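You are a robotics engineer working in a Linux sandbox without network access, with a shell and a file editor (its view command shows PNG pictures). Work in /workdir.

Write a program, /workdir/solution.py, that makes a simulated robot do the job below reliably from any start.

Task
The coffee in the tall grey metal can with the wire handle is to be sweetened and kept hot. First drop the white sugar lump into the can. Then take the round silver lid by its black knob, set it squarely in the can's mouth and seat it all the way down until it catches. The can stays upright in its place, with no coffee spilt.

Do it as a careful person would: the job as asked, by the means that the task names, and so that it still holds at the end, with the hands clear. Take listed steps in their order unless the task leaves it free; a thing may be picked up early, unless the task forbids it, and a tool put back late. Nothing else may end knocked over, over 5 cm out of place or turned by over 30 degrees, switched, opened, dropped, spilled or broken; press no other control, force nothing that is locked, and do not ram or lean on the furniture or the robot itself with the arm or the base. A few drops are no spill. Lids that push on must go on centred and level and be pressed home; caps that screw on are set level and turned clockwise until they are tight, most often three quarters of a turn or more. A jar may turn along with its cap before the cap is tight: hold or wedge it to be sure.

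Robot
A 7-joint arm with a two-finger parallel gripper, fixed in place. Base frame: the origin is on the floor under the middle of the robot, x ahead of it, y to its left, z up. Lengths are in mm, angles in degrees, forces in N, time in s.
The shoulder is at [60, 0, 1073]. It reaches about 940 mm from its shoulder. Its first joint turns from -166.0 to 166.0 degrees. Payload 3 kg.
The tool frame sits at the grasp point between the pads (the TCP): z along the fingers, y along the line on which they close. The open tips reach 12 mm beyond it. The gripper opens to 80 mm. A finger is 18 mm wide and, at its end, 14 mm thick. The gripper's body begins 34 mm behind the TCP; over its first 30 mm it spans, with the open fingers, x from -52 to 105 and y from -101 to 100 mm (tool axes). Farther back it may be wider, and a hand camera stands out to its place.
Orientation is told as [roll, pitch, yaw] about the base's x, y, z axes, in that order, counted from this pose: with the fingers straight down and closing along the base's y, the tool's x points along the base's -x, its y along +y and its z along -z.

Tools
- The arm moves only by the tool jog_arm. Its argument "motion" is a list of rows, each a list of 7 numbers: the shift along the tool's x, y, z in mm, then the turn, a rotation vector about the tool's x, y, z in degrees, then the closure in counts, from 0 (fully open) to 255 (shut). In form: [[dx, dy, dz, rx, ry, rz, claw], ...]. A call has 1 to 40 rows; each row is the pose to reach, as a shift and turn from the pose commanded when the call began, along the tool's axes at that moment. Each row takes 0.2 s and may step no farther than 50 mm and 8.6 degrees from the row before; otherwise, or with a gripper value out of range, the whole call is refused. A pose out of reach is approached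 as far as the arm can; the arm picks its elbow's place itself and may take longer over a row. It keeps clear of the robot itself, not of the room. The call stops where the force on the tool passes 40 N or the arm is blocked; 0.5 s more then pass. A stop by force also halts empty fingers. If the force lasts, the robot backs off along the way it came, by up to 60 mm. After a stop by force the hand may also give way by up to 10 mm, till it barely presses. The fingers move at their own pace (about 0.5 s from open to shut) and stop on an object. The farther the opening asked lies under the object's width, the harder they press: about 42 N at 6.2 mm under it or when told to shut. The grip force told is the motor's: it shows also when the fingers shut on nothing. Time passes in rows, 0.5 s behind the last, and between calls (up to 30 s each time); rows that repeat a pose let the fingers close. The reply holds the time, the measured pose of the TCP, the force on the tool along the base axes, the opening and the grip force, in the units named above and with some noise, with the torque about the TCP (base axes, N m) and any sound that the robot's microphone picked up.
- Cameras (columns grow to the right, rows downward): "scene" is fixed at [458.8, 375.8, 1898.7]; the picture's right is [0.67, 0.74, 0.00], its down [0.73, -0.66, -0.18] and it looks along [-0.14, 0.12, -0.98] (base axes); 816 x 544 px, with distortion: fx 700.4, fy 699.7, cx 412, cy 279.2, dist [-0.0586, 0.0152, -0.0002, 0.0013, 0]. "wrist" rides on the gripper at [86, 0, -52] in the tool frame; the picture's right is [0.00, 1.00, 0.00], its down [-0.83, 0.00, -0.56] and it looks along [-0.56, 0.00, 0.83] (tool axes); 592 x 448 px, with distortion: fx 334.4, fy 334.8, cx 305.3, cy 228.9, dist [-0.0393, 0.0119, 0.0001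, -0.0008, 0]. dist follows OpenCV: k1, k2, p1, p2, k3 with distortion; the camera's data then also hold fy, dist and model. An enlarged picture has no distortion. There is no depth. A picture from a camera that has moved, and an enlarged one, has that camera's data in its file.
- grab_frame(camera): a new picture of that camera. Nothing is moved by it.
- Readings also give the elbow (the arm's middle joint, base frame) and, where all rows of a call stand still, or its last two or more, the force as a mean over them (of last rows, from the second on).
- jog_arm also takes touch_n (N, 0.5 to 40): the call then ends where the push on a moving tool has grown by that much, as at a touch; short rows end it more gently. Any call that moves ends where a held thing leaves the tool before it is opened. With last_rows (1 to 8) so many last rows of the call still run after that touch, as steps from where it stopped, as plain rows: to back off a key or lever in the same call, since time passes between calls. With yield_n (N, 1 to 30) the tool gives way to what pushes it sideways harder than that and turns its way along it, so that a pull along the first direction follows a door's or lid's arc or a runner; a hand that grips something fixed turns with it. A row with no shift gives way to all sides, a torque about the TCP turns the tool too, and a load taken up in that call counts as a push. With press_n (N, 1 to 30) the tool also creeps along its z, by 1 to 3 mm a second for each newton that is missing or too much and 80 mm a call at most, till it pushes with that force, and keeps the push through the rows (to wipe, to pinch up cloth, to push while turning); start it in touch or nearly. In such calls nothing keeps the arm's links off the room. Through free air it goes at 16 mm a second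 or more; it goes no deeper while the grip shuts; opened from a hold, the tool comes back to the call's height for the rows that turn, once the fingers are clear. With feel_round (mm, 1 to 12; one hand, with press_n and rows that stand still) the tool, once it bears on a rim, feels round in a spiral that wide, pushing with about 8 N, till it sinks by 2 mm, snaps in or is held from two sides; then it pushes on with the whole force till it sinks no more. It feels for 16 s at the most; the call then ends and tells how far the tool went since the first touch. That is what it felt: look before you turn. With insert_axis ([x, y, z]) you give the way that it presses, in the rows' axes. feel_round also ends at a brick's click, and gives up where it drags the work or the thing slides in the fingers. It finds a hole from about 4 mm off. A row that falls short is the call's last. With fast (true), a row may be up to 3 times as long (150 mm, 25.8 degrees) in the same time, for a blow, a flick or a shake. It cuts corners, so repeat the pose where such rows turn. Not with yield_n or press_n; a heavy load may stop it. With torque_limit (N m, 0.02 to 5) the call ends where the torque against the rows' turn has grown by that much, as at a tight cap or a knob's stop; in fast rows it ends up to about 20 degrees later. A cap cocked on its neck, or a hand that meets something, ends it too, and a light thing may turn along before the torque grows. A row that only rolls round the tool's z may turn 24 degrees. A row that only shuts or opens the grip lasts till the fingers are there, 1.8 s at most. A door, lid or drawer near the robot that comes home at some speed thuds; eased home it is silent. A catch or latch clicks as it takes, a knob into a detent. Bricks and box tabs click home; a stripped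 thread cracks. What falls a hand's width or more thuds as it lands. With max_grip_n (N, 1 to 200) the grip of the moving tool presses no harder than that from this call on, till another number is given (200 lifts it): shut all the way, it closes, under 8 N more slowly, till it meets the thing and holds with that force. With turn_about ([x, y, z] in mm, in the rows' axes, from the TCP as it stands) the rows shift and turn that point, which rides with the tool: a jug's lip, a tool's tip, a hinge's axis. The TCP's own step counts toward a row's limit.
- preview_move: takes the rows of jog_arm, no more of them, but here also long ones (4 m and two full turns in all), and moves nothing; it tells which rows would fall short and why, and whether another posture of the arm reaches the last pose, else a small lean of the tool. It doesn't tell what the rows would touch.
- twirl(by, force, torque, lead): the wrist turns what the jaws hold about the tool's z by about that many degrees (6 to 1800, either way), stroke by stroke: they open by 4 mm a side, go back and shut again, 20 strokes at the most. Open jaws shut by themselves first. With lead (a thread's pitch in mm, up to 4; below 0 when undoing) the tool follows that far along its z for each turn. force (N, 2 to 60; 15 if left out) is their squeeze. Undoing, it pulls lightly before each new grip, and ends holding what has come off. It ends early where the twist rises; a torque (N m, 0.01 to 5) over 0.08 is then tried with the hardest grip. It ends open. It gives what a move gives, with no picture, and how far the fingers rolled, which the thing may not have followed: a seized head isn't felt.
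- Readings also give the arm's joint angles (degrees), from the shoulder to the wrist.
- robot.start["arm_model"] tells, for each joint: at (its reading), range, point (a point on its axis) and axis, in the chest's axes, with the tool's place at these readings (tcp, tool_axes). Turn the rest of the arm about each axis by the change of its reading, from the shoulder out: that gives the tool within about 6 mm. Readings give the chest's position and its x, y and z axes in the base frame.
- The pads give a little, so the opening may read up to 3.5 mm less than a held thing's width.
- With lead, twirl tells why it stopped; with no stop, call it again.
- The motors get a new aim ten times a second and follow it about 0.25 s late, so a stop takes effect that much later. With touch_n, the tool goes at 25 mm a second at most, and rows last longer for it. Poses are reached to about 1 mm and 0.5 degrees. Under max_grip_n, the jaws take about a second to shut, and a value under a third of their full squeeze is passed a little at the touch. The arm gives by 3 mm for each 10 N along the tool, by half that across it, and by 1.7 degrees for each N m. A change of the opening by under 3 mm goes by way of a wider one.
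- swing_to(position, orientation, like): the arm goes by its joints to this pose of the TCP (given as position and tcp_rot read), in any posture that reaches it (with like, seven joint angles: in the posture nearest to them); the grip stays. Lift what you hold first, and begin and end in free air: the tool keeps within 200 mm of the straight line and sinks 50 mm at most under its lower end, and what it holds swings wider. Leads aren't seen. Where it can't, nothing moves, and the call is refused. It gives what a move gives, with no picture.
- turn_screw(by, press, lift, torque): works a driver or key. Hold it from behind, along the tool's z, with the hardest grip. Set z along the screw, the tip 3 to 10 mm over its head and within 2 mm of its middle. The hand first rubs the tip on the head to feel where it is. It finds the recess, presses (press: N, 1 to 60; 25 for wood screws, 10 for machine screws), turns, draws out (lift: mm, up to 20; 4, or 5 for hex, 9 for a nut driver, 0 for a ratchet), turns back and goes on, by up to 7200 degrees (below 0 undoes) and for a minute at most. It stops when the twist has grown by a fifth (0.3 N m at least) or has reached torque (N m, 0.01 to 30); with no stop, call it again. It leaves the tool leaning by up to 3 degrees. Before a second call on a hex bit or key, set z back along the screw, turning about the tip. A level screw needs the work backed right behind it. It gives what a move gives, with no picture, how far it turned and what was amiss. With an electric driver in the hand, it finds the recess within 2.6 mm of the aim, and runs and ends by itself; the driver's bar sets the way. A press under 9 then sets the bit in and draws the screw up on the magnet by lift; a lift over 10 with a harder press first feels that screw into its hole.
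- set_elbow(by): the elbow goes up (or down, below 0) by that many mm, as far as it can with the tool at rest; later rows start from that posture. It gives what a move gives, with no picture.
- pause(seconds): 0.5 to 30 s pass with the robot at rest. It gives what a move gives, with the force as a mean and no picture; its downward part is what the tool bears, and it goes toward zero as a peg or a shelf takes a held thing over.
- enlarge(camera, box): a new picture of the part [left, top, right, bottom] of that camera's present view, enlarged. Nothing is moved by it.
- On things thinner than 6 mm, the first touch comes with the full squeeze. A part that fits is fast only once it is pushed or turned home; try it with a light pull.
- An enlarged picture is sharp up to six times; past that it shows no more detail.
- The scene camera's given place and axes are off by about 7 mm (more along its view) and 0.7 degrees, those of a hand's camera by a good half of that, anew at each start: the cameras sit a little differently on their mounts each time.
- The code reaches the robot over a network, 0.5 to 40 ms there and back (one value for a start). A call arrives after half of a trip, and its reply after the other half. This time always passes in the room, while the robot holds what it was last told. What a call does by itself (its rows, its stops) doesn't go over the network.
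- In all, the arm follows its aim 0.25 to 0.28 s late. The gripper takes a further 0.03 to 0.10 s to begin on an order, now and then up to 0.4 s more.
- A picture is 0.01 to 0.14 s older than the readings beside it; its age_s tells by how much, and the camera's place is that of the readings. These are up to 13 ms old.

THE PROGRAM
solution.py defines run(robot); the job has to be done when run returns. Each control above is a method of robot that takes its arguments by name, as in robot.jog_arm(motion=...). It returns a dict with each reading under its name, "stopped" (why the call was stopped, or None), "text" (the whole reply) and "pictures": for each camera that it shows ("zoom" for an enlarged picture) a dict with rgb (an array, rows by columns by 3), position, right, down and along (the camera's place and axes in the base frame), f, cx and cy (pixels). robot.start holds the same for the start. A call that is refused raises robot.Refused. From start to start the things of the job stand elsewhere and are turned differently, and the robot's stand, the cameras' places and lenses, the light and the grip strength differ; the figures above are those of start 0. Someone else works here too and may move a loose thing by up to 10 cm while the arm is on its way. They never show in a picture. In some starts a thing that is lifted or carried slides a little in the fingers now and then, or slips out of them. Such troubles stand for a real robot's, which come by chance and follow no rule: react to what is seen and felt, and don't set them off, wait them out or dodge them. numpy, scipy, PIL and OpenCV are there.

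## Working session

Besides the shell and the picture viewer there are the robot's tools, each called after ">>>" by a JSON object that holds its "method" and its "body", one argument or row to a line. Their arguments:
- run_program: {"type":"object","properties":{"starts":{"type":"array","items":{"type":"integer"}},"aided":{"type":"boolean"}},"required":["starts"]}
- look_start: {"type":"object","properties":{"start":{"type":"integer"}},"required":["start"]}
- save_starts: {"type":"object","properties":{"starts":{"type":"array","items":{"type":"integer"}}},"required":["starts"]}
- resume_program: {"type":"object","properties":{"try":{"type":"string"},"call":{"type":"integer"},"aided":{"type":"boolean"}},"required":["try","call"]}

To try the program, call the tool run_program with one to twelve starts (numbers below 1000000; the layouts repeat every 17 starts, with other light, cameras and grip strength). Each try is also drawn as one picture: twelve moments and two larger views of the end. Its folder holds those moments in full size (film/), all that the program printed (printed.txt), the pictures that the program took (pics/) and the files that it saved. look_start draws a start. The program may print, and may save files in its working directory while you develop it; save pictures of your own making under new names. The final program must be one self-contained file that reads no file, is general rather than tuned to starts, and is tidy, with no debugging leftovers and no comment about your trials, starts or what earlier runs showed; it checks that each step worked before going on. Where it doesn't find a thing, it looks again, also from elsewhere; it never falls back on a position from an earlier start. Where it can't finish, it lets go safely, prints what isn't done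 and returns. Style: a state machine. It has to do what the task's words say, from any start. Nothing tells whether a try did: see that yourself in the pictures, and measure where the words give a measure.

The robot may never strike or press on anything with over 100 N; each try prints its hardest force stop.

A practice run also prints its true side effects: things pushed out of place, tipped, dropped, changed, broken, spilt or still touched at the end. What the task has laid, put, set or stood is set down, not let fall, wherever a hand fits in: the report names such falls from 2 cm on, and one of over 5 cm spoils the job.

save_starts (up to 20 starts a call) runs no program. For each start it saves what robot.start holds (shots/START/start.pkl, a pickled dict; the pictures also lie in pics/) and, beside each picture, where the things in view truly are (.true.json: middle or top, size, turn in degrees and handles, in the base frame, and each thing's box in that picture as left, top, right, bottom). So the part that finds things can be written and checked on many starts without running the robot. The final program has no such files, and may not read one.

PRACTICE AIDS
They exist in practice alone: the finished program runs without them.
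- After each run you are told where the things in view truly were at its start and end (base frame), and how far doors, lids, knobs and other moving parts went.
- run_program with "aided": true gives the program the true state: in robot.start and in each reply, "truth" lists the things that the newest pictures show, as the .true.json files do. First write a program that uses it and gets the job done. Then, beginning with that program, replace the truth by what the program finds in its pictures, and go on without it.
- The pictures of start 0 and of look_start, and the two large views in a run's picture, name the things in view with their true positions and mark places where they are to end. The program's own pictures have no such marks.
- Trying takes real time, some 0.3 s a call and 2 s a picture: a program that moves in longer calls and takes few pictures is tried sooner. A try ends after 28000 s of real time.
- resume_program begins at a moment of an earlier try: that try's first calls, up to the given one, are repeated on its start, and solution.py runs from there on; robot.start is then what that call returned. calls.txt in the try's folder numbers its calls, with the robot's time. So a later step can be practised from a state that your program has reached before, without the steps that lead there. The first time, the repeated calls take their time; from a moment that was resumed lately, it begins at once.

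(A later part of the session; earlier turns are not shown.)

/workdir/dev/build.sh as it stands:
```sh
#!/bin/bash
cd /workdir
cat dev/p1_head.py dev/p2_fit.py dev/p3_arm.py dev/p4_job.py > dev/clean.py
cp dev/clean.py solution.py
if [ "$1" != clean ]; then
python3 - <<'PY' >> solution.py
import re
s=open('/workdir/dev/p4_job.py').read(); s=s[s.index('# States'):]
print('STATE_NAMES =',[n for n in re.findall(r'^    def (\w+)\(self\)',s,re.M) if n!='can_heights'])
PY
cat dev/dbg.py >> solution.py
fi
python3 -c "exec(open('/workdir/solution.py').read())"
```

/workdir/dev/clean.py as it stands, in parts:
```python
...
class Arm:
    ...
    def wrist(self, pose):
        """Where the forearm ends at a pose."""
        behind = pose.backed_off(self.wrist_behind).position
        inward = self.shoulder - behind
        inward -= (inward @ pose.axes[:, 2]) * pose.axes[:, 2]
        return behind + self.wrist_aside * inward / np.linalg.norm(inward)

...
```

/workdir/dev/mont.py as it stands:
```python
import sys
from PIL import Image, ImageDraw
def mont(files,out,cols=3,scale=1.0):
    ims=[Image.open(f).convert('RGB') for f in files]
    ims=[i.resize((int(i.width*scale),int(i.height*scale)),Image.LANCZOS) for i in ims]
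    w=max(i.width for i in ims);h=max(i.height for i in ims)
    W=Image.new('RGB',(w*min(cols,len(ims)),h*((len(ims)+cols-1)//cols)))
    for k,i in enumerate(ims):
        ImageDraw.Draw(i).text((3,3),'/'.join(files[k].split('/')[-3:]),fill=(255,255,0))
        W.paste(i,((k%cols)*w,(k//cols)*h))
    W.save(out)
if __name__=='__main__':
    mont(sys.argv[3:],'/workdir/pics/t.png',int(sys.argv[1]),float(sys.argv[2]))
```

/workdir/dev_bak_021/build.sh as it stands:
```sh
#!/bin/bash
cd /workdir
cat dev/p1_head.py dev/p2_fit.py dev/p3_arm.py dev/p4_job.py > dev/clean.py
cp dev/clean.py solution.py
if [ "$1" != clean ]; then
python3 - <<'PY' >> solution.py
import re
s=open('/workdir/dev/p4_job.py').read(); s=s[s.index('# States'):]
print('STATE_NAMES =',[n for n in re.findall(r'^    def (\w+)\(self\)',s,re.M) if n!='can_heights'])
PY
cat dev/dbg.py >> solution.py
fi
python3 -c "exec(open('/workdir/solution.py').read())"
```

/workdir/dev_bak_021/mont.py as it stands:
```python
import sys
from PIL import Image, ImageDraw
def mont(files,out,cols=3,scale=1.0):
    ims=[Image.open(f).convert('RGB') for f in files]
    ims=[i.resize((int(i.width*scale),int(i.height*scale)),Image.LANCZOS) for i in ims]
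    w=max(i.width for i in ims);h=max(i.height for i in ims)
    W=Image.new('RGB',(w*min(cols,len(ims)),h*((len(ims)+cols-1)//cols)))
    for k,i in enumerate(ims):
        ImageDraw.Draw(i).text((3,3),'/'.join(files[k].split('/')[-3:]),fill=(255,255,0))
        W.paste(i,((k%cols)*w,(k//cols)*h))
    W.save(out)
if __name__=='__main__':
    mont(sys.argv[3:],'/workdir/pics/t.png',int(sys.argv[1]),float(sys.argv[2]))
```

>>> {"method": "run_program", "body": {
  "starts": [31337,48211,77777,123456,200003,314159,424242,555001,654321,700019,876543,999983]
}}

```text
start 31337: the program ran to its end; ended at 91 s after 48 calls; force stops 0; side effects: none; picture: runs/029_start31337/film.png
truly, at the start (base frame, mm): sugar lump middle [405.0, 735.0, 857.0], turned 85.0 degrees; milk can middle [559.0, 477.0, 997.0], turned -135.0 degrees
truly, at the end (base frame, mm): milk can middle [559.0, 477.0, 997.0], turned -135.0 degrees; milk can lid middle [559.0, 477.0, 1098.0], turned -151.0 degrees; milk can bail middle [626.0, 410.0, 1048.0], turned to -100.0 degrees (shut -100.0, open 0.0); medium ring knob middle [554.0, 300.0, 876.0], turned to 0.0 degrees (shut 0.0, open 170.0)
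truly, parts that move: milk can bail turns from -100 (shut) to 0 (open) degrees: -100 at the start, -100 to -100 on the way, -100 at the end; medium ring knob turns from 0 (shut) to 170 (open) degrees: 0 at the start, 0 to 0 on the way, 0 at the end; large ring knob turns from 0 (shut) to 170 (open) degrees: 0 at the start, 0 to 0 on the way, 0 at the end; wok ring knob turns from 0 (shut) to 170 (open) degrees: 0 at the start, 0 to 0 on the way, 0 at the end; simmer ring knob turns from 0 (shut) to 170 (open) degrees: 0 at the start, 0 to 0 on the way, 0 at the end; lighter button slides from 0 (shut) to 4 (open) mm: -0 at the start, -0 to -0 on the way, -0 at the end; press ram slides from 0 (shut) to 93 (open) mm: 0 at the start, 0 to 0 on the way, 0 at the end
Done: the sugar is in the coffee and the lid has caught.

start 48211: the program ran to its end; ended at 94 s after 50 calls; force stops 0; side effects: none; picture: runs/029_start48211/film.png
truly, at the start (base frame, mm): sugar lump middle [349.0, 557.0, 857.0], turned -61.0 degrees; milk can middle [523.0, 512.0, 997.0], turned -135.0 degrees
truly, at the end (base frame, mm): milk can middle [523.0, 512.0, 997.0], turned -135.0 degrees; milk can lid middle [523.0, 512.0, 1098.0], turned -147.0 degrees; milk can bail middle [590.0, 445.0, 1048.0], turned to -100.0 degrees (shut -100.0, open 0.0); medium ring knob middle [519.0, 335.0, 876.0], turned to 0.0 degrees (shut 0.0, open 170.0)
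truly, parts that move: milk can bail turns from -100 (shut) to 0 (open) degrees: -100 at the start, -100 to -100 on the way, -100 at the end; medium ring knob turns from 0 (shut) to 170 (open) degrees: 0 at the start, 0 to 0 on the way, 0 at the end; large ring knob turns from 0 (shut) to 170 (open) degrees: 0 at the start, 0 to 0 on the way, 0 at the end; wok ring knob turns from 0 (shut) to 170 (open) degrees: 0 at the start, 0 to 0 on the way, 0 at the end; simmer ring knob turns from 0 (shut) to 170 (open) degrees: 0 at the start, 0 to 0 on the way, 0 at the end; lighter button slides from 0 (shut) to 4 (open) mm: -0 at the start, -0 to -0 on the way, -0 at the end; crockery cupboard right drawer slides from 0 (shut) to 359 (open) mm: 0 at the start, 0 to 0 on the way, 0 at the end
Done: the sugar is in the coffee and the lid has caught.

start 77777: the program ran to its end; ended at 96 s after 48 calls; force stops 0; side effects: none; picture: runs/029_start77777/film.png
truly, at the start (base frame, mm): sugar lump middle [175.0, 669.0, 857.0], turned 148.0 degrees; milk can middle [453.0, 512.0, 997.0], turned -135.0 degrees
truly, at the end (base frame, mm): milk can middle [451.0, 512.0, 997.0], turned -135.0 degrees; milk can lid middle [451.0, 512.0, 1098.0], turned -157.0 degrees; milk can bail middle [518.0, 445.0, 1048.0], turned to -100.0 degrees (shut -100.0, open 0.0); medium ring knob middle [448.0, 335.0, 876.0], turned to 0.0 degrees (shut 0.0, open 170.0)
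truly, parts that move: milk can bail turns from -100 (shut) to 0 (open) degrees: -100 at the start, -100 to -100 on the way, -100 at the end; medium ring knob turns from 0 (shut) to 170 (open) degrees: 0 at the start, 0 to 0 on the way, 0 at the end; large ring knob turns from 0 (shut) to 170 (open) degrees: 0 at the start, 0 to 0 on the way, 0 at the end; wok ring knob turns from 0 (shut) to 170 (open) degrees: 0 at the start, 0 to 0 on the way, 0 at the end; simmer ring knob turns from 0 (shut) to 170 (open) degrees: 0 at the start, 0 to 0 on the way, 0 at the end; lighter button slides from 0 (shut) to 4 (open) mm: -0 at the start, -0 to -0 on the way, -0 at the end; crockery cupboard right drawer slides from 0 (shut) to 359 (open) mm: 0 at the start, 0 to 0 on the way, 0 at the end
Done: the sugar is in the coffee and the lid has caught.

start 123456: the program ran to its end; ended at 94 s after 49 calls; force stops 0; side effects: none; picture: runs/029_start123456/film.png
truly, at the start (base frame, mm): sugar lump middle [175.0, 669.0, 857.0], turned 148.0 degrees; milk can middle [453.0, 512.0, 997.0], turned -135.0 degrees; milk can bail middle [520.0, 445.0, 1048.0], turned to -100.0 degrees (shut -100.0, open 0.0)
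truly, at the end (base frame, mm): milk can middle [453.0, 512.0, 997.0], turned -135.0 degrees; milk can lid middle [453.0, 512.0, 1098.0], turned -158.0 degrees; milk can bail middle [520.0, 445.0, 1048.0], turned to -100.0 degrees (shut -100.0, open 0.0); medium ring knob middle [448.0, 335.0, 876.0], turned to 0.0 degrees (shut 0.0, open 170.0)
truly, parts that move: milk can bail turns from -100 (shut) to 0 (open) degrees: -100 at the start, -100 to -100 on the way, -100 at the end; medium ring knob turns from 0 (shut) to 170 (open) degrees: 0 at the start, 0 to 0 on the way, 0 at the end; large ring knob turns from 0 (shut) to 170 (open) degrees: 0 at the start, 0 to 0 on the way, 0 at the end; wok ring knob turns from 0 (shut) to 170 (open) degrees: 0 at the start, 0 to 0 on the way, 0 at the end; simmer ring knob turns from 0 (shut) to 170 (open) degrees: 0 at the start, 0 to 0 on the way, 0 at the end; lighter button slides from 0 (shut) to 4 (open) mm: -0 at the start, -0 to -0 on the way, -0 at the end; crockery cupboard right drawer slides from 0 (shut) to 359 (open) mm: 0 at the start, 0 to 0 on the way, 0 at the end
Done: the sugar is in the coffee and the lid has caught.

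start 200003: the program ran to its end; ended at 93 s after 49 calls; force stops 0; side effects: none; picture: runs/029_start200003/film.png
truly, at the start (base frame, mm): sugar lump middle [240.0, 549.0, 857.0], turned -26.0 degrees; milk can middle [452.0, 512.0, 997.0], turned -135.0 degrees; milk can bail middle [519.0, 445.0, 1048.0], turned to -100.0 degrees (shut -100.0, open 0.0)
truly, at the end (base frame, mm): milk can middle [452.0, 512.0, 997.0], turned -135.0 degrees; milk can lid middle [452.0, 512.0, 1098.0], turned -157.0 degrees; milk can bail middle [518.0, 445.0, 1048.0], turned to -100.0 degrees (shut -100.0, open 0.0); medium ring knob middle [448.0, 335.0, 876.0], turned to 0.0 degrees (shut 0.0, open 170.0)
truly, parts that move: milk can bail turns from -100 (shut) to 0 (open) degrees: -100 at the start, -100 to -100 on the way, -100 at the end; medium ring knob turns from 0 (shut) to 170 (open) degrees: 0 at the start, 0 to 0 on the way, 0 at the end; large ring knob turns from 0 (shut) to 170 (open) degrees: 0 at the start, 0 to 0 on the way, 0 at the end; wok ring knob turns from 0 (shut) to 170 (open) degrees: 0 at the start, 0 to 0 on the way, 0 at the end; simmer ring knob turns from 0 (shut) to 170 (open) degrees: 0 at the start, 0 to 0 on the way, 0 at the end; lighter button slides from 0 (shut) to 4 (open) mm: -0 at the start, -0 to -0 on the way, -0 at the end; crockery cupboard right drawer slides from 0 (shut) to 359 (open) mm: 0 at the start, 0 to 0 on the way, 0 at the end
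Done: the sugar is in the coffee and the lid has caught.

start 314159: the program ran to its end; ended at 92 s after 48 calls; force stops 0; side effects: none; picture: runs/029_start314159/film.png
truly, at the start (base frame, mm): sugar lump middle [349.0, 557.0, 857.0], turned -61.0 degrees; milk can middle [523.0, 512.0, 997.0], turned -135.0 degrees
truly, at the end (base frame, mm): milk can middle [523.0, 512.0, 997.0], turned -135.0 degrees; milk can lid middle [523.0, 512.0, 1098.0], turned -145.0 degrees; milk can bail middle [590.0, 445.0, 1048.0], turned to -100.0 degrees (shut -100.0, open 0.0); medium ring knob middle [519.0, 335.0, 876.0], turned to 0.0 degrees (shut 0.0, open 170.0)
truly, parts that move: milk can bail turns from -100 (shut) to 0 (open) degrees: -100 at the start, -100 to -100 on the way, -100 at the end; medium ring knob turns from 0 (shut) to 170 (open) degrees: 0 at the start, 0 to 0 on the way, 0 at the end; large ring knob turns from 0 (shut) to 170 (open) degrees: 0 at the start, 0 to 0 on the way, 0 at the end; wok ring knob turns from 0 (shut) to 170 (open) degrees: 0 at the start, 0 to 0 on the way, 0 at the end; simmer ring knob turns from 0 (shut) to 170 (open) degrees: 0 at the start, 0 to 0 on the way, 0 at the end; lighter button slides from 0 (shut) to 4 (open) mm: -0 at the start, -0 to -0 on the way, -0 at the end; flask pump slides from 0 (shut) to 22 (open) mm: -0 at the start, -0 to -0 on the way, -0 at the end; crockery cupboard right drawer slides from 0 (shut) to 359 (open) mm: 0 at the start, 0 to 0 on the way, 0 at the end
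Done: the sugar is in the coffee and the lid has caught.

start 424242: the program ran to its end; ended at 102 s after 57 calls; force stops 0; side effects: none; picture: runs/029_start424242/film.png
truly, at the start (base frame, mm): sugar lump middle [187.0, 607.0, 857.0], turned -7.0 degrees; milk can middle [488.0, 477.0, 997.0], turned -135.0 degrees; milk can bail middle [555.0, 410.0, 1048.0], turned to -100.0 degrees (shut -100.0, open 0.0)
truly, at the end (base frame, mm): milk can middle [488.0, 477.0, 997.0], turned -135.0 degrees; milk can lid middle [488.0, 477.0, 1098.0], turned -163.0 degrees; milk can bail middle [555.0, 410.0, 1048.0], turned to -100.0 degrees (shut -100.0, open 0.0); medium ring knob middle [484.0, 299.0, 876.0], turned to 0.0 degrees (shut 0.0, open 170.0)
truly, parts that move: milk can bail turns from -100 (shut) to 0 (open) degrees: -100 at the start, -100 to -100 on the way, -100 at the end; medium ring knob turns from 0 (shut) to 170 (open) degrees: 0 at the start, 0 to 0 on the way, 0 at the end; large ring knob turns from 0 (shut) to 170 (open) degrees: 0 at the start, 0 to 0 on the way, 0 at the end; wok ring knob turns from 0 (shut) to 170 (open) degrees: 0 at the start, 0 to 0 on the way, 0 at the end; simmer ring knob turns from 0 (shut) to 170 (open) degrees: 0 at the start, 0 to 0 on the way, 0 at the end; lighter button slides from 0 (shut) to 4 (open) mm: -0 at the start, -0 to -0 on the way, -0 at the end; crockery cupboard right drawer slides from 0 (shut) to 359 (open) mm: 0 at the start, 0 to 0 on the way, 0 at the end
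Done: the sugar is in the coffee and the lid has caught.

start 555001: the program ran to its end; ended at 92 s after 47 calls; force stops 0; side effects: none; picture: runs/029_start555001/film.png
truly, at the start (base frame, mm): sugar lump middle [175.0, 669.0, 857.0], turned 148.0 degrees; milk can middle [453.0, 512.0, 997.0], turned -135.0 degrees; milk can bail middle [520.0, 445.0, 1048.0], turned to -100.0 degrees (shut -100.0, open 0.0)
truly, at the end (base frame, mm): milk can middle [452.0, 512.0, 997.0], turned -135.0 degrees; milk can lid middle [452.0, 512.0, 1098.0], turned -160.0 degrees; milk can bail middle [519.0, 445.0, 1048.0], turned to -100.0 degrees (shut -100.0, open 0.0); medium ring knob middle [448.0, 335.0, 876.0], turned to 0.0 degrees (shut 0.0, open 170.0)
truly, parts that move: milk can bail turns from -100 (shut) to 0 (open) degrees: -100 at the start, -100 to -100 on the way, -100 at the end; medium ring knob turns from 0 (shut) to 170 (open) degrees: 0 at the start, 0 to 0 on the way, 0 at the end; large ring knob turns from 0 (shut) to 170 (open) degrees: 0 at the start, 0 to 0 on the way, 0 at the end; wok ring knob turns from 0 (shut) to 170 (open) degrees: 0 at the start, 0 to 0 on the way, 0 at the end; simmer ring knob turns from 0 (shut) to 170 (open) degrees: 0 at the start, 0 to 0 on the way, 0 at the end; lighter button slides from 0 (shut) to 4 (open) mm: -0 at the start, -0 to -0 on the way, -0 at the end; crockery cupboard right drawer slides from 0 (shut) to 359 (open) mm: 0 at the start, 0 to 0 on the way, 0 at the end
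Done: the sugar is in the coffee and the lid has caught.

start 654321: the program ran to its end; ended at 106 s after 56 calls; force stops 0; side effects: none; picture: runs/029_start654321/film.png
truly, at the start (base frame, mm): sugar lump middle [331.0, 734.0, 857.0], turned 175.0 degrees; milk can middle [488.0, 477.0, 997.0], turned -135.0 degrees
truly, at the end (base frame, mm): milk can middle [488.0, 477.0, 997.0], turned -135.0 degrees; milk can lid middle [488.0, 477.0, 1098.0], turned -161.0 degrees; milk can bail middle [555.0, 410.0, 1048.0], turned to -100.0 degrees (shut -100.0, open 0.0); medium ring knob middle [484.0, 300.0, 876.0], turned to 0.0 degrees (shut 0.0, open 170.0)
truly, parts that move: milk can bail turns from -100 (shut) to 0 (open) degrees: -100 at the start, -100 to -100 on the way, -100 at the end; medium ring knob turns from 0 (shut) to 170 (open) degrees: 0 at the start, 0 to 0 on the way, 0 at the end; large ring knob turns from 0 (shut) to 170 (open) degrees: 0 at the start, 0 to 0 on the way, 0 at the end; wok ring knob turns from 0 (shut) to 170 (open) degrees: 0 at the start, 0 to 0 on the way, 0 at the end; simmer ring knob turns from 0 (shut) to 170 (open) degrees: 0 at the start, 0 to 0 on the way, 0 at the end; lighter button slides from 0 (shut) to 4 (open) mm: -0 at the start, -0 to -0 on the way, -0 at the end; press ram slides from 0 (shut) to 93 (open) mm: 0 at the start, 0 to 0 on the way, 0 at the end; crockery cupboard right drawer slides from 0 (shut) to 359 (open) mm: 0 at the start, 0 to 0 on the way, 0 at the end
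Done: the sugar is in the coffee and the lid has caught.

start 700019: the program ran to its end; ended at 96 s after 51 calls; force stops 0; side effects: none; picture: runs/029_start700019/film.png
truly, at the start (base frame, mm): sugar lump middle [419.0, 544.0, 857.0], turned 74.0 degrees; milk can middle [488.0, 406.0, 997.0], turned -135.0 degrees; milk can bail middle [555.0, 339.0, 1048.0], turned to -100.0 degrees (shut -100.0, open 0.0)
truly, at the end (base frame, mm): milk can middle [488.0, 406.0, 997.0], turned -135.0 degrees; milk can lid middle [488.0, 406.0, 1098.0], turned -152.0 degrees; milk can bail middle [555.0, 339.0, 1048.0], turned to -100.0 degrees (shut -100.0, open 0.0); medium ring knob middle [484.0, 229.0, 876.0], turned to 0.0 degrees (shut 0.0, open 170.0)
truly, parts that move: milk can bail turns from -100 (shut) to 0 (open) degrees: -100 at the start, -100 to -100 on the way, -100 at the end; medium ring knob turns from 0 (shut) to 170 (open) degrees: 0 at the start, 0 to 0 on the way, 0 at the end; large ring knob turns from 0 (shut) to 170 (open) degrees: 0 at the start, 0 to 0 on the way, 0 at the end; wok ring knob turns from 0 (shut) to 170 (open) degrees: 0 at the start, 0 to 0 on the way, 0 at the end; simmer ring knob turns from 0 (shut) to 170 (open) degrees: 0 at the start, 0 to 0 on the way, 0 at the end; lighter button slides from 0 (shut) to 4 (open) mm: -0 at the start, -0 to -0 on the way, -0 at the end; flask pump slides from 0 (shut) to 22 (open) mm: -0 at the start, -0 to -0 on the way, -0 at the end; crockery cupboard right drawer slides from 0 (shut) to 359 (open) mm: 0 at the start, 0 to 0 on the way, 0 at the end
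Done: the sugar is in the coffee and the lid has caught.

start 876543: the program ran to its end; ended at 100 s after 54 calls; force stops 0; side effects: none; picture: runs/029_start876543/film.png
truly, at the start (base frame, mm): sugar lump middle [405.0, 735.0, 857.0], turned 85.0 degrees; milk can middle [559.0, 477.0, 997.0], turned -135.0 degrees
truly, at the end (base frame, mm): milk can middle [558.0, 477.0, 997.0], turned -135.0 degrees; milk can lid middle [558.0, 477.0, 1098.0], turned -152.0 degrees; milk can bail middle [625.0, 410.0, 1048.0], turned to -100.0 degrees (shut -100.0, open 0.0); medium ring knob middle [554.0, 299.0, 876.0], turned to 0.0 degrees (shut 0.0, open 170.0)
truly, parts that move: milk can bail turns from -100 (shut) to 0 (open) degrees: -100 at the start, -100 to -100 on the way, -100 at the end; medium ring knob turns from 0 (shut) to 170 (open) degrees: 0 at the start, 0 to 0 on the way, 0 at the end; large ring knob turns from 0 (shut) to 170 (open) degrees: 0 at the start, 0 to 0 on the way, 0 at the end; wok ring knob turns from 0 (shut) to 170 (open) degrees: 0 at the start, 0 to 0 on the way, 0 at the end; simmer ring knob turns from 0 (shut) to 170 (open) degrees: 0 at the start, 0 to 0 on the way, 0 at the end; lighter button slides from 0 (shut) to 4 (open) mm: -0 at the start, -0 to -0 on the way, -0 at the end
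Done: the sugar is in the coffee and the lid has caught.

start 999983: the program ran to its end; ended at 98 s after 53 calls; force stops 0; side effects: none; picture: runs/029_start999983/film.png
truly, at the start (base frame, mm): sugar lump middle [543.0, 246.0, 857.0], turned -35.0 degrees; milk can middle [682.0, -8.0, 997.0], turned 180.0 degrees
truly, at the end (base frame, mm): milk can middle [683.0, -8.0, 997.0], turned 180.0 degrees; milk can lid middle [683.0, -8.0, 1098.0], turned 149.0 degrees; milk can bail middle [683.0, -103.0, 1048.0], turned to -100.0 degrees (shut -100.0, open 0.0); large burner cap middle [682.0, -8.0, 896.0], turned 180.0 degrees; medium ring knob middle [554.0, -130.0, 876.0], turned to 0.0 degrees (shut 0.0, open 170.0)
truly, parts that move: milk can bail turns from -100 (shut) to 0 (open) degrees: -100 at the start, -100 to -100 on the way, -100 at the end; medium ring knob turns from 0 (shut) to 170 (open) degrees: 0 at the start, 0 to 0 on the way, 0 at the end; large ring knob turns from 0 (shut) to 170 (open) degrees: 0 at the start, 0 to 0 on the way, 0 at the end; wok ring knob turns from 0 (shut) to 170 (open) degrees: 0 at the start, 0 to 0 on the way, 0 at the end; lighter button slides from 0 (shut) to 4 (open) mm: -0 at the start, -0 to -0 on the way, -0 at the end; simmer ring knob turns from 0 (shut) to 170 (open) degrees: 0 at the start, 0 to 0 on the way, 0 at the end; crockery cupboard right drawer slides from 0 (shut) to 359 (open) mm: 0 at the start, 0 to 0 on the way, 0 at the end
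Done: the sugar is in the coffee and the lid has caught.
```

```bash
cd /workdir && for s in 424242 654321; do echo == $s; awk '{printf "%s:%s:%s ", $1,$2,substr($4,1,1)}' runs/029_start$s/calls.txt; echo; ls runs/029_start$s/pics/*.png | xargs -n1 basename | tr '\n' ' '; echo; done
python3 - <<'PY'
import glob,sys
sys.path.insert(0,'/workdir/dev')
from mont import mont
ds=sorted(glob.glob('/workdir/runs/026_*')+glob.glob('/workdir/runs/029_*'))
mont([sorted(glob.glob(d+'/film/*.png'))[-1] for d in ds],'/workdir/pics/ends.png',5,0.42)
mont(sorted(glob.glob('/workdir/runs/029_start654321/pics/*wrist.png'))[1:],'/workdir/pics/w654321.png',5,0.55)
mont(sorted(glob.glob('/workdir/runs/029_start424242/pics/*wrist.png'))[1:],'/workdir/pics/w424242.png',5,0.55)
PY
```

```text
== 424242
1:6.3:j 2:6.4:g 3:8.8:j 4:8.8:g 5:11.3:j 6:11.4:g 7:15.1:j 8:15.2:g 9:18.1:j 10:18.1:g 11:19.8:j 12:30.2:j 13:30.3:g 14:34.5:j 15:34.6:g 16:36.4:j 17:36.4:g 18:38.3:j 19:38.3:g 20:40.8:j 21:43.5:j 22:46.3:j 23:46.3:g 24:47.9:j 25:51.4:j 26:52.6:j 27:54.1:j 28:56.1:j 29:58.2:j 30:58.2:g 31:59.8:j 32:70.1:j 33:70.1:g 34:74.1:j 35:74.1:g 36:75.5:j 37:75.5:g 38:76.7:j 39:79.2:j 40:81.4:j 41:81.4:g 42:83.3:j 43:84.5:j 44:85.6:j 45:85.7:g 46:87.0:j 47:88.2:j 48:89.3:j 49:89.4:g 50:91.0:j 51:94.0:j 52:96.1:j 53:97.2:j 54:98.6:j 55:99.9:j 56:100.0:g 57:102.4:j 
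000_scene.png 000_wrist.png 003_wrist.png 005_wrist.png 007_wrist.png 010_wrist.png 013_wrist.png 017_wrist.png 019_wrist.png 022_wrist.png 024_wrist.png 029_wrist.png 038_wrist.png 042_wrist.png 044_wrist.png 047_wrist.png 052_wrist.png 056_wrist.png 061_wrist.png 070_wrist.png 
== 654321
1:5.8:j 2:5.8:g 3:6.4:g 4:9.9:j 5:9.9:g 6:17.1:j 7:17.1:g 8:19.4:j 9:19.5:g 10:22.0:j 11:22.1:g 12:25.8:j 13:25.9:g 14:27.2:j 15:29.5:j 16:29.6:g 17:31.4:j 18:42.1:j 19:42.2:g 20:46.1:j 21:46.2:g 22:47.8:j 23:47.8:g 24:49.4:j 25:52.1:j 26:54.5:j 27:54.5:g 28:56.1:j 29:59.6:j 30:60.8:j 31:62.4:j 32:63.9:j 33:66.1:j 34:66.1:g 35:67.6:j 36:78.0:j 37:78.0:g 38:82.0:j 39:82.1:g 40:83.2:j 41:85.8:j 42:88.0:j 43:88.0:g 44:89.9:j 45:91.0:j 46:91.0:g 47:92.5:j 48:92.5:g 49:94.3:j 50:97.2:j 51:99.4:j 52:100.5:j 53:101.9:j 54:103.0:j 55:103.1:g 56:105.7:j 
000_scene.png 000_wrist.png 003_scene.png 004_wrist.png 006_scene.png 009_wrist.png 011_wrist.png 013_wrist.png 016_wrist.png 019_wrist.png 024_wrist.png 026_wrist.png 029_wrist.png 034_wrist.png 043_wrist.png 047_wrist.png 049_wrist.png 054_wrist.png 058_wrist.png 060_wrist.png 069_wrist.png 
```

View /workdir/pics/ends.png

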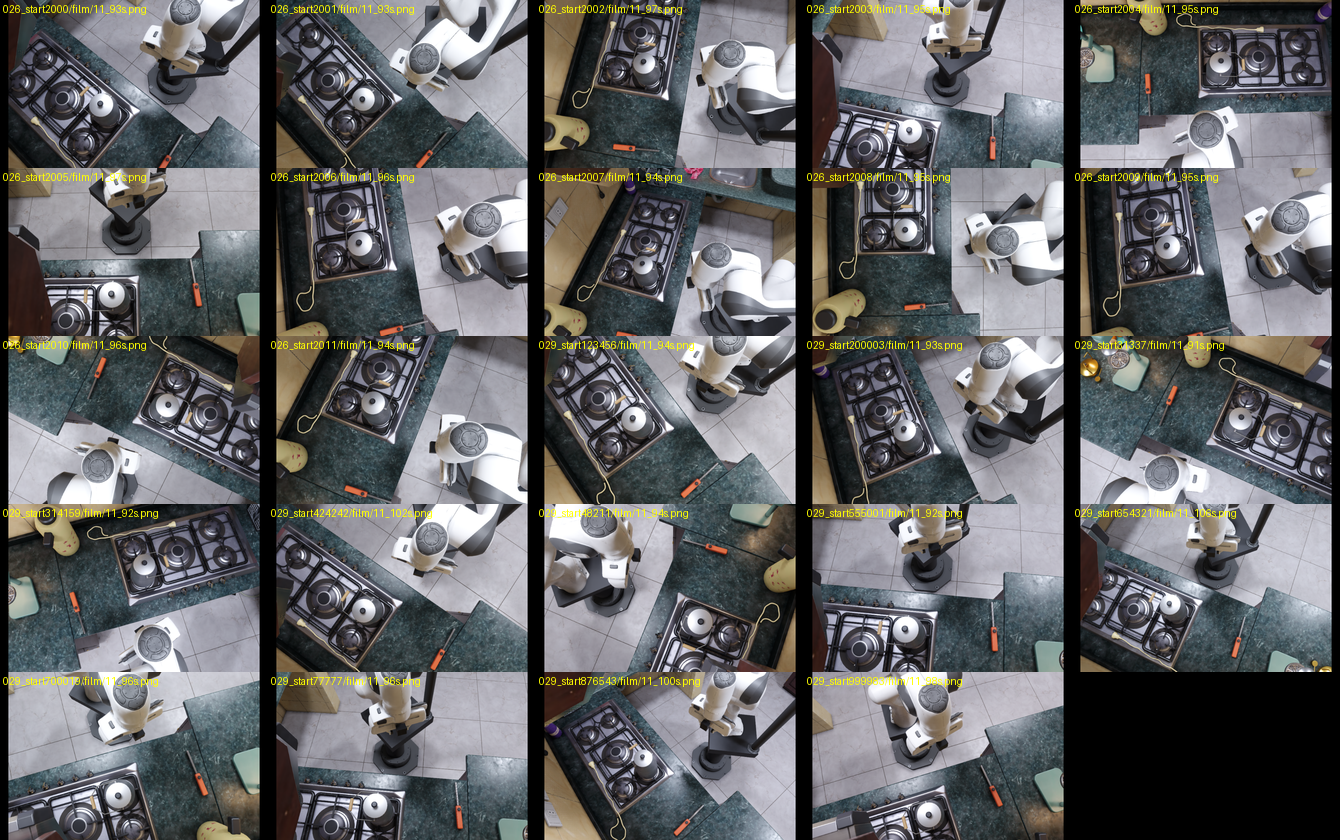

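View /workdir/pics/w654321.png

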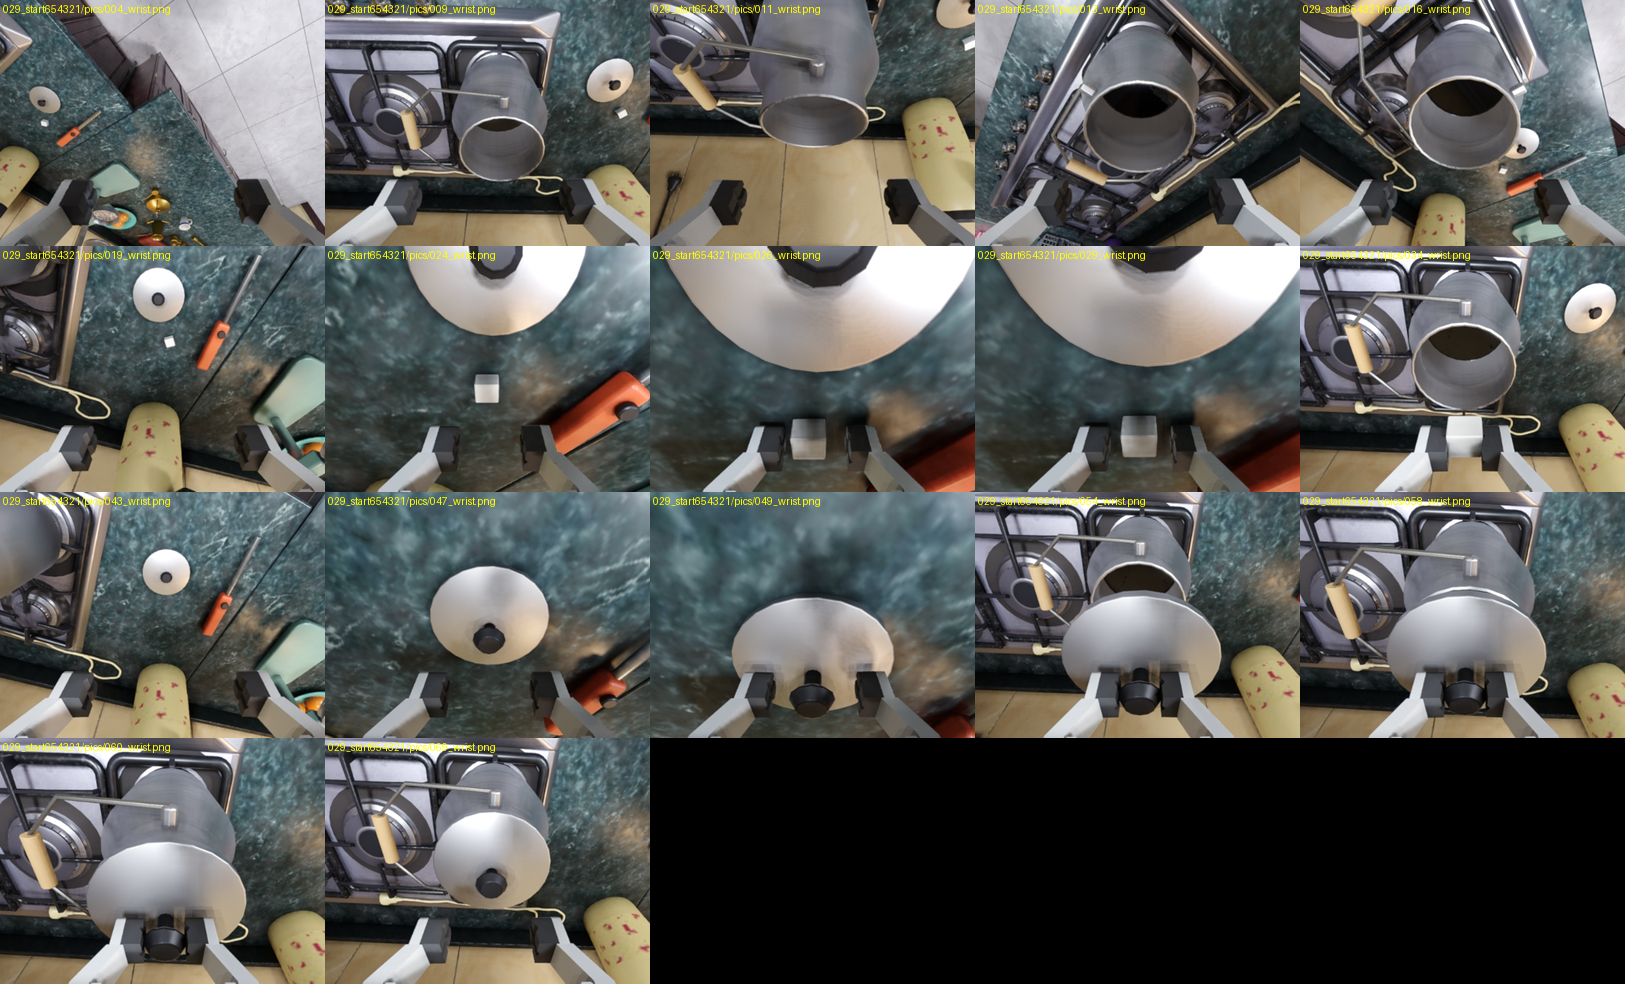

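View /workdir/pics/w424242.png

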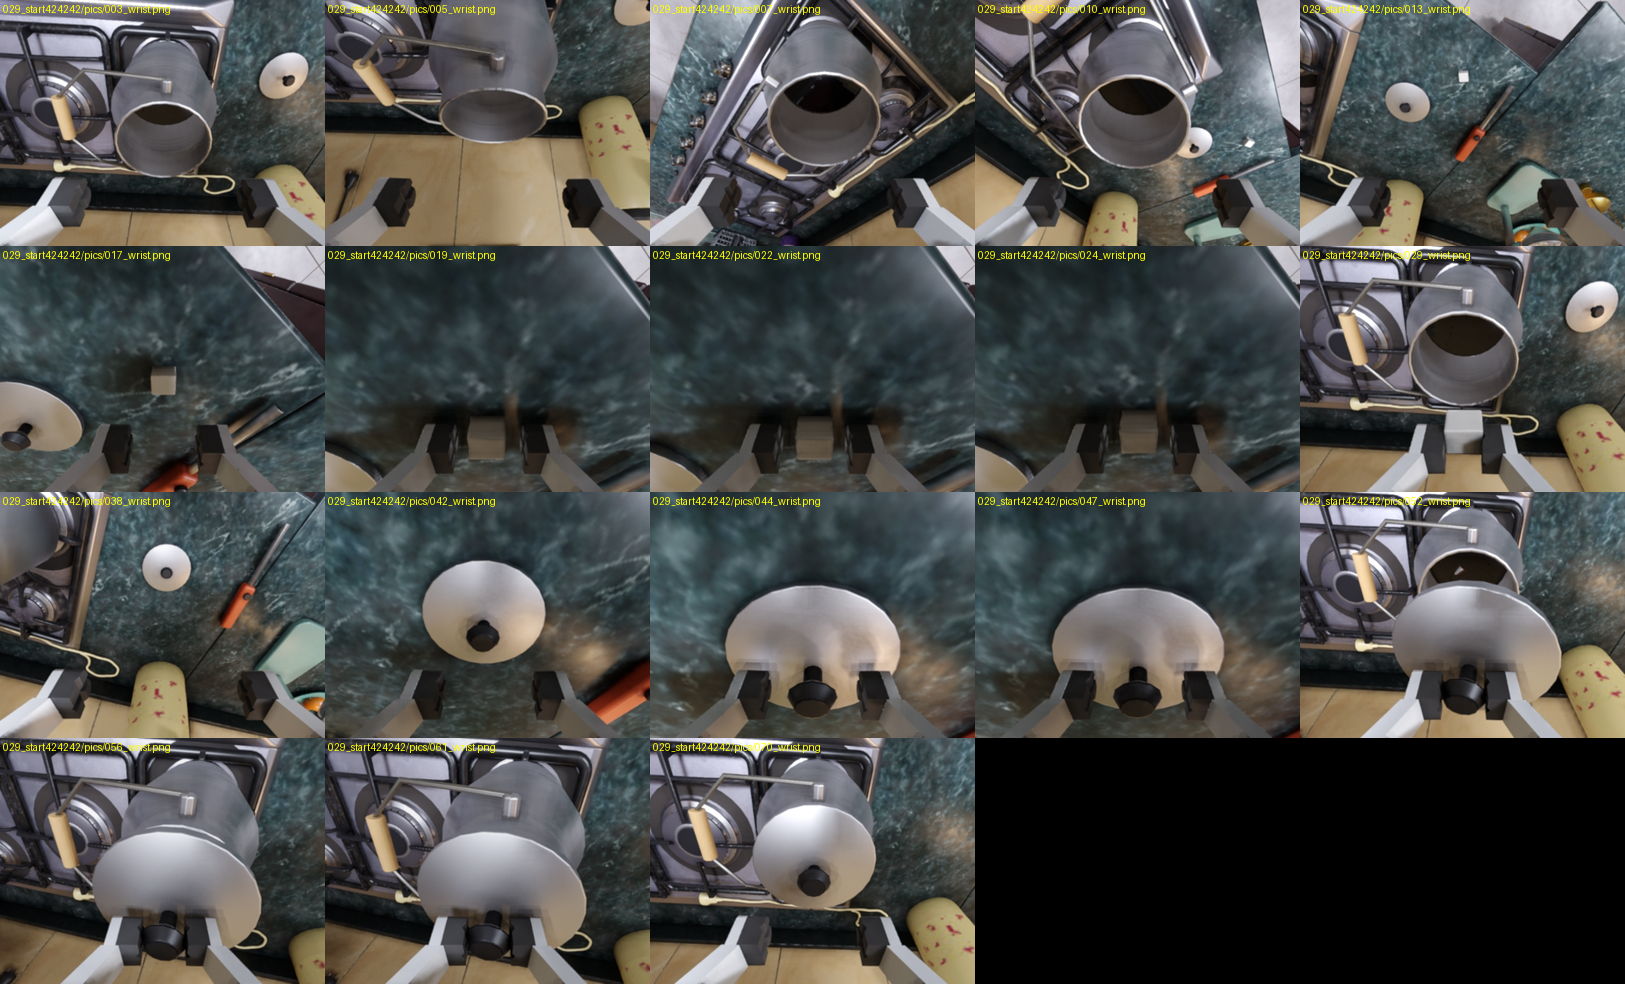

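```bash
cd /workdir && dev/build.sh
```

```text
(no output)
```

>>> {"method": "run_program", "body": {
  "starts": [424242,654321],
  "aided": true
}}

```text
start 424242: the program ran to its end; ended at 98 s after 52 calls; force stops 0; side effects: none; picture: runs/030_start424242/film.png
truly, at the start (base frame, mm): sugar lump middle [187.0, 607.0, 857.0], turned -7.0 degrees; milk can middle [488.0, 477.0, 997.0], turned -135.0 degrees; milk can bail middle [555.0, 410.0, 1048.0], turned to -100.0 degrees (shut -100.0, open 0.0)
truly, at the end (base frame, mm): milk can middle [488.0, 477.0, 997.0], turned -135.0 degrees; milk can lid middle [488.0, 477.0, 1098.0], turned -159.0 degrees; milk can bail middle [555.0, 410.0, 1048.0], turned to -100.0 degrees (shut -100.0, open 0.0); medium ring knob middle [484.0, 299.0, 876.0], turned to 0.0 degrees (shut 0.0, open 170.0)
truly, parts that move: milk can bail turns from -100 (shut) to 0 (open) degrees: -100 at the start, -100 to -100 on the way, -100 at the end; medium ring knob turns from 0 (shut) to 170 (open) degrees: 0 at the start, 0 to 0 on the way, 0 at the end; large ring knob turns from 0 (shut) to 170 (open) degrees: 0 at the start, 0 to 0 on the way, 0 at the end; wok ring knob turns from 0 (shut) to 170 (open) degrees: 0 at the start, 0 to 0 on the way, 0 at the end; simmer ring knob turns from 0 (shut) to 170 (open) degrees: 0 at the start, 0 to 0 on the way, 0 at the end; lighter button slides from 0 (shut) to 4 (open) mm: -0 at the start, -0 to -0 on the way, -0 at the end; crockery cupboard right drawer slides from 0 (shut) to 359 (open) mm: 0 at the start, 0 to 0 on the way, 0 at the end
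Done: the sugar is in the coffee and the lid has caught.
survey measure_can look_down reach grasp carry drop_lump sweeten_done look_down reach grasp carry align_lid press_lid release_lid withdraw

start 654321: the program ran to its end; ended at 105 s after 56 calls; force stops 0; side effects: none; picture: runs/030_start654321/film.png
truly, at the start (base frame, mm): sugar lump middle [331.0, 734.0, 857.0], turned 175.0 degrees; milk can middle [488.0, 477.0, 997.0], turned -135.0 degrees
truly, at the end (base frame, mm): milk can middle [488.0, 477.0, 997.0], turned -135.0 degrees; milk can lid middle [488.0, 477.0, 1098.0], turned -162.0 degrees; milk can bail middle [555.0, 410.0, 1048.0], turned to -100.0 degrees (shut -100.0, open 0.0); medium ring knob middle [484.0, 300.0, 876.0], turned to 0.0 degrees (shut 0.0, open 170.0)
truly, parts that move: milk can bail turns from -100 (shut) to 0 (open) degrees: -100 at the start, -100 to -100 on the way, -100 at the end; medium ring knob turns from 0 (shut) to 170 (open) degrees: 0 at the start, 0 to 0 on the way, 0 at the end; large ring knob turns from 0 (shut) to 170 (open) degrees: 0 at the start, 0 to 0 on the way, 0 at the end; wok ring knob turns from 0 (shut) to 170 (open) degrees: 0 at the start, 0 to 0 on the way, 0 at the end; simmer ring knob turns from 0 (shut) to 170 (open) degrees: 0 at the start, 0 to 0 on the way, 0 at the end; lighter button slides from 0 (shut) to 4 (open) mm: -0 at the start, -0 to -0 on the way, -0 at the end; press ram slides from 0 (shut) to 93 (open) mm: 0 at the start, 0 to 0 on the way, 0 at the end; crockery cupboard right drawer slides from 0 (shut) to 359 (open) mm: 0 at the start, 0 to 0 on the way, 0 at the end
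Done: the sugar is in the coffee and the lid has caught.
survey measure_can look_down reach grasp carry drop_lump sweeten_done look_down reach grasp carry align_lid press_lid release_lid withdraw
```

```bash
cd /workdir && dev/build.sh clean; grep -v "^  #" runs/030_start424242/trace.txt | cut -c1-170 | head -40; grep "^  #1[2-9]\|^  #2[0-1]" runs/030_start424242/trace.txt | cut -c1-200; echo; head -14 runs/030_start654321/trace.txt | cut -c1-170
```

```text
STATE survey sugar lump worktop None can None
    spot_lid -> Fit([314.  644.6 876.5] yaw 0.0 tilt 0.0 sup 1.00)
    spot_can -> Fit([ 482.1  476.  1078.6] yaw 0.0 tilt 0.0 sup 1.00)
    spot_lump -> Fit([181.1 610.2 857.1] yaw -5.1 tilt 0.0 sup 1.00)
STATE measure_can sugar lump worktop 850.5 can [ 482.1  476.  1078.6]
    spot_can -> Fit([ 484.9  471.4 1083.6] yaw 0.0 tilt 0.0 sup 0.86)
    fit_shape -> Fit([ 487.1  476.8 1082.6] yaw 0.0 tilt 0.0 sup 0.71 mount [1.46, 5.33, 3.58, 0.41, 0.11, -0.02])
STATE look_down sugar lump worktop 854.6 can [ 487.1  476.8 1082.6]
    spot_lid -> Fit([315.9 640.6 878.4] yaw 0.0 tilt 0.2 sup 1.00)
    spot_lump -> Fit([185.3 604.6 860. ] yaw -6.5 tilt 0.0 sup 1.00)
    choose_grasp -> Choice(yaw=83.4789175576307, pitch=0, shift=0)
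STATE reach sugar lump worktop 852.4 can [ 487.1  476.8 1082.6]
    refit -> Fit([186.1 605.8 859.7] yaw -5.8 tilt 0.0 sup 0.86)
    refit -> Fit([186.9 608.6 857.3] yaw -7.0 tilt 0.0 sup 0.82)
    refit -> Fit([187.  608.7 857. ] yaw -7.3 tilt 0.0 sup 0.86)
STATE grasp sugar lump worktop 852.4 can [ 487.1  476.8 1082.6]
STATE carry sugar lump worktop 852.4 can [ 487.1  476.8 1082.6]
    fit_shape -> Fit([ 487.   476.5 1082.6] yaw 0.0 tilt 0.0 sup 0.97)
STATE drop_lump sugar lump worktop 852.4 can [ 487.   476.5 1082.6]
STATE sweeten_done sugar lump worktop 852.4 can [ 487.   476.5 1082.6]
STATE look_down lid worktop 852.4 can [ 487.   476.5 1082.6]
    spot_lid -> Fit([316.4 641.8 879.2] yaw 0.0 tilt 0.3 sup 1.00)
    choose_grasp -> Choice(yaw=75, pitch=0, shift=0)
STATE reach lid worktop 852.4 can [ 487.   476.5 1082.6]
    refit -> Fit([318.  643.3 877.8] yaw 0.0 tilt 0.2 sup 1.00)
    refit -> Fit([318.2 643.4 877.7] yaw 0.0 tilt 0.2 sup 0.92)
STATE grasp lid worktop 852.4 can [ 487.   476.5 1082.6]
STATE carry lid worktop 852.4 can [ 487.   476.5 1082.6]
    see_held_lid -> Fit([ 489.2  478.6 1177.5] yaw -26.7 tilt 0.3 sup 0.84)
    fit_shape -> Fit([ 486.7  476.5 1082.6] yaw 0.0 tilt 0.0 sup 1.00)
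STATE align_lid lid worktop 852.4 can [ 486.7  476.5 1082.6]
    see_held_lid -> Fit([ 487.2  476.  1122.9] yaw -27.2 tilt 0.6 sup 0.83)
    see_held_lid -> Fit([ 486.   476.2 1116.1] yaw -27.2 tilt 0.2 sup 0.83)
STATE press_lid lid worktop 852.4 can [ 486.7  476.5 1082.6]
STATE release_lid lid worktop 852.4 can [ 486.7  476.5 1082.6]
    fit_shape -> Fit([ 487.5  476.4 1110.1] yaw -0.0 tilt 0.5 sup 0.82)
STATE withdraw lid worktop 852.4 can [ 486.7  476.5 1082.6]
Done: the sugar is in the coffee and the lid has caught.
  #12 jog_arm 8 {'touch_n': 4.0} t=30.0 p=[185.1, 603.0, 919.5] r=[-0.2, 0.0, 83.4] F=[0.08, 0.27, -0.18] w=33.5 g=0.1
  #13 grab_frame {'camera': 'wrist'} [('lump', 187.0, 607.0, 857.0, -7.0, 0), ('can', 488.0, 477.0, 997.0, -135.0, 0), ('lid', 318.0, 643.0, 866.0, -135.0, 0)]
  #14 jog_arm 18 {'touch_n': 3.0} t=34.6 p=[186.4, 605.7, 866.0] r=[-0.2, 0.1, 83.9] F=[-0.19, 0.08, 0.12] w=33.5 g=0.1
  #15 grab_frame {'camera': 'wrist'} [('lump', 187.0, 607.0, 857.0, -7.0, 0), ('can', 488.0, 477.0, 997.0, -135.0, 0), ('lid', 318.0, 643.0, 866.0, -135.0, 0)]
  #16 jog_arm 5 {'touch_n': 3.0} t=36.5 p=[186.5, 607.9, 866.7] r=[0.3, 0.1, 84.4] F=[-0.09, 0.46, 0.3] w=33.5 g=0.1
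  #17 grab_frame {'camera': 'wrist'} [('lump', 187.0, 607.0, 857.0, -7.0, 0), ('can', 488.0, 477.0, 997.0, -135.0, 0), ('lid', 318.0, 643.0, 866.0, -135.0, 0)]
  #18 jog_arm 2 {'max_grip_n': 15.0} t=38.9 p=[186.6, 607.9, 866.7] r=[0.3, 0.1, 84.4] F=[-0.09, -0.02, -0.02] w=17.6 g=13.0
  #19 jog_arm 11  t=41.6 p=[188.9, 606.8, 1159.6] r=[0.3, 0.1, 84.4] F=[-0.13, -0.54, 0.22] w=17.6 g=12.8
  #20 jog_arm 11  t=44.4 p=[486.8, 477.0, 1157.1] r=[0.2, -0.2, 48.6] F=[0.77, 0.0, -0.12] w=17.6 g=12.5
  #21 grab_frame {'camera': 'wrist'} [('lump', 486.0, 476.0, 1148.0, -41.0, 1), ('can', 488.0, 477.0, 997.0, -135.0, 0), ('lid', 318.0, 643.0, 866.0, -135.0, 0)]

STATE survey sugar lump worktop None can None
    spot_lid -> None
  #1 jog_arm 15  t=5.7 p=[-31.6, 390.3, 1327.3] r=[-0.1, -0.1, 103.3] F=[-0.05, -0.29, 0.23] w=80.2 g=0.0
  #2 grab_frame {'camera': 'scene'} [('lump', 331.0, 734.0, 857.0, 175.0, 0), ('can', 488.0, 477.0, 997.0, -135.0, 0)]
    spot_lid -> None
  #3 grab_frame {'camera': 'wrist'} [('lump', 331.0, 734.0, 857.0, 175.0, 0), ('can', 488.0, 477.0, 997.0, -135.0, 0)]
    spot_lid -> Fit([311.3 645.6 880.4] yaw 0.0 tilt 0.0 sup 1.00)
    spot_can -> None
  #4 jog_arm 8  t=9.3 p=[-31.6, 390.3, 1327.3] r=[-0.1, -0.1, 103.3] F=[0.9, 0.0, 0.6] w=80.2 g=0.1 out of reach, approached as far as the arm can: row 1 (row 1: the arm 
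  #5 grab_frame {'camera': 'scene'} [('lump', 331.0, 734.0, 857.0, 175.0, 0), ('can', 488.0, 477.0, 997.0, -135.0, 0)]
    spot_can -> Fit([ 484.4  453.7 1085.1] yaw 0.0 tilt 0.0 sup 0.77)
    spot_lump -> Fit([328.6 705.6 861.4] yaw -3.6 tilt 0.0 sup 1.00)
STATE measure_can sugar lump worktop 854.4 can [ 484.4  453.7 1085.1]
  #6 jog_arm 18  t=16.2 p=[465.4, 435.0, 1170.5] r=[0.0, 0.2, 47.0] F=[0.56, 0.42, 0.12] w=80.2 g=0.0
```

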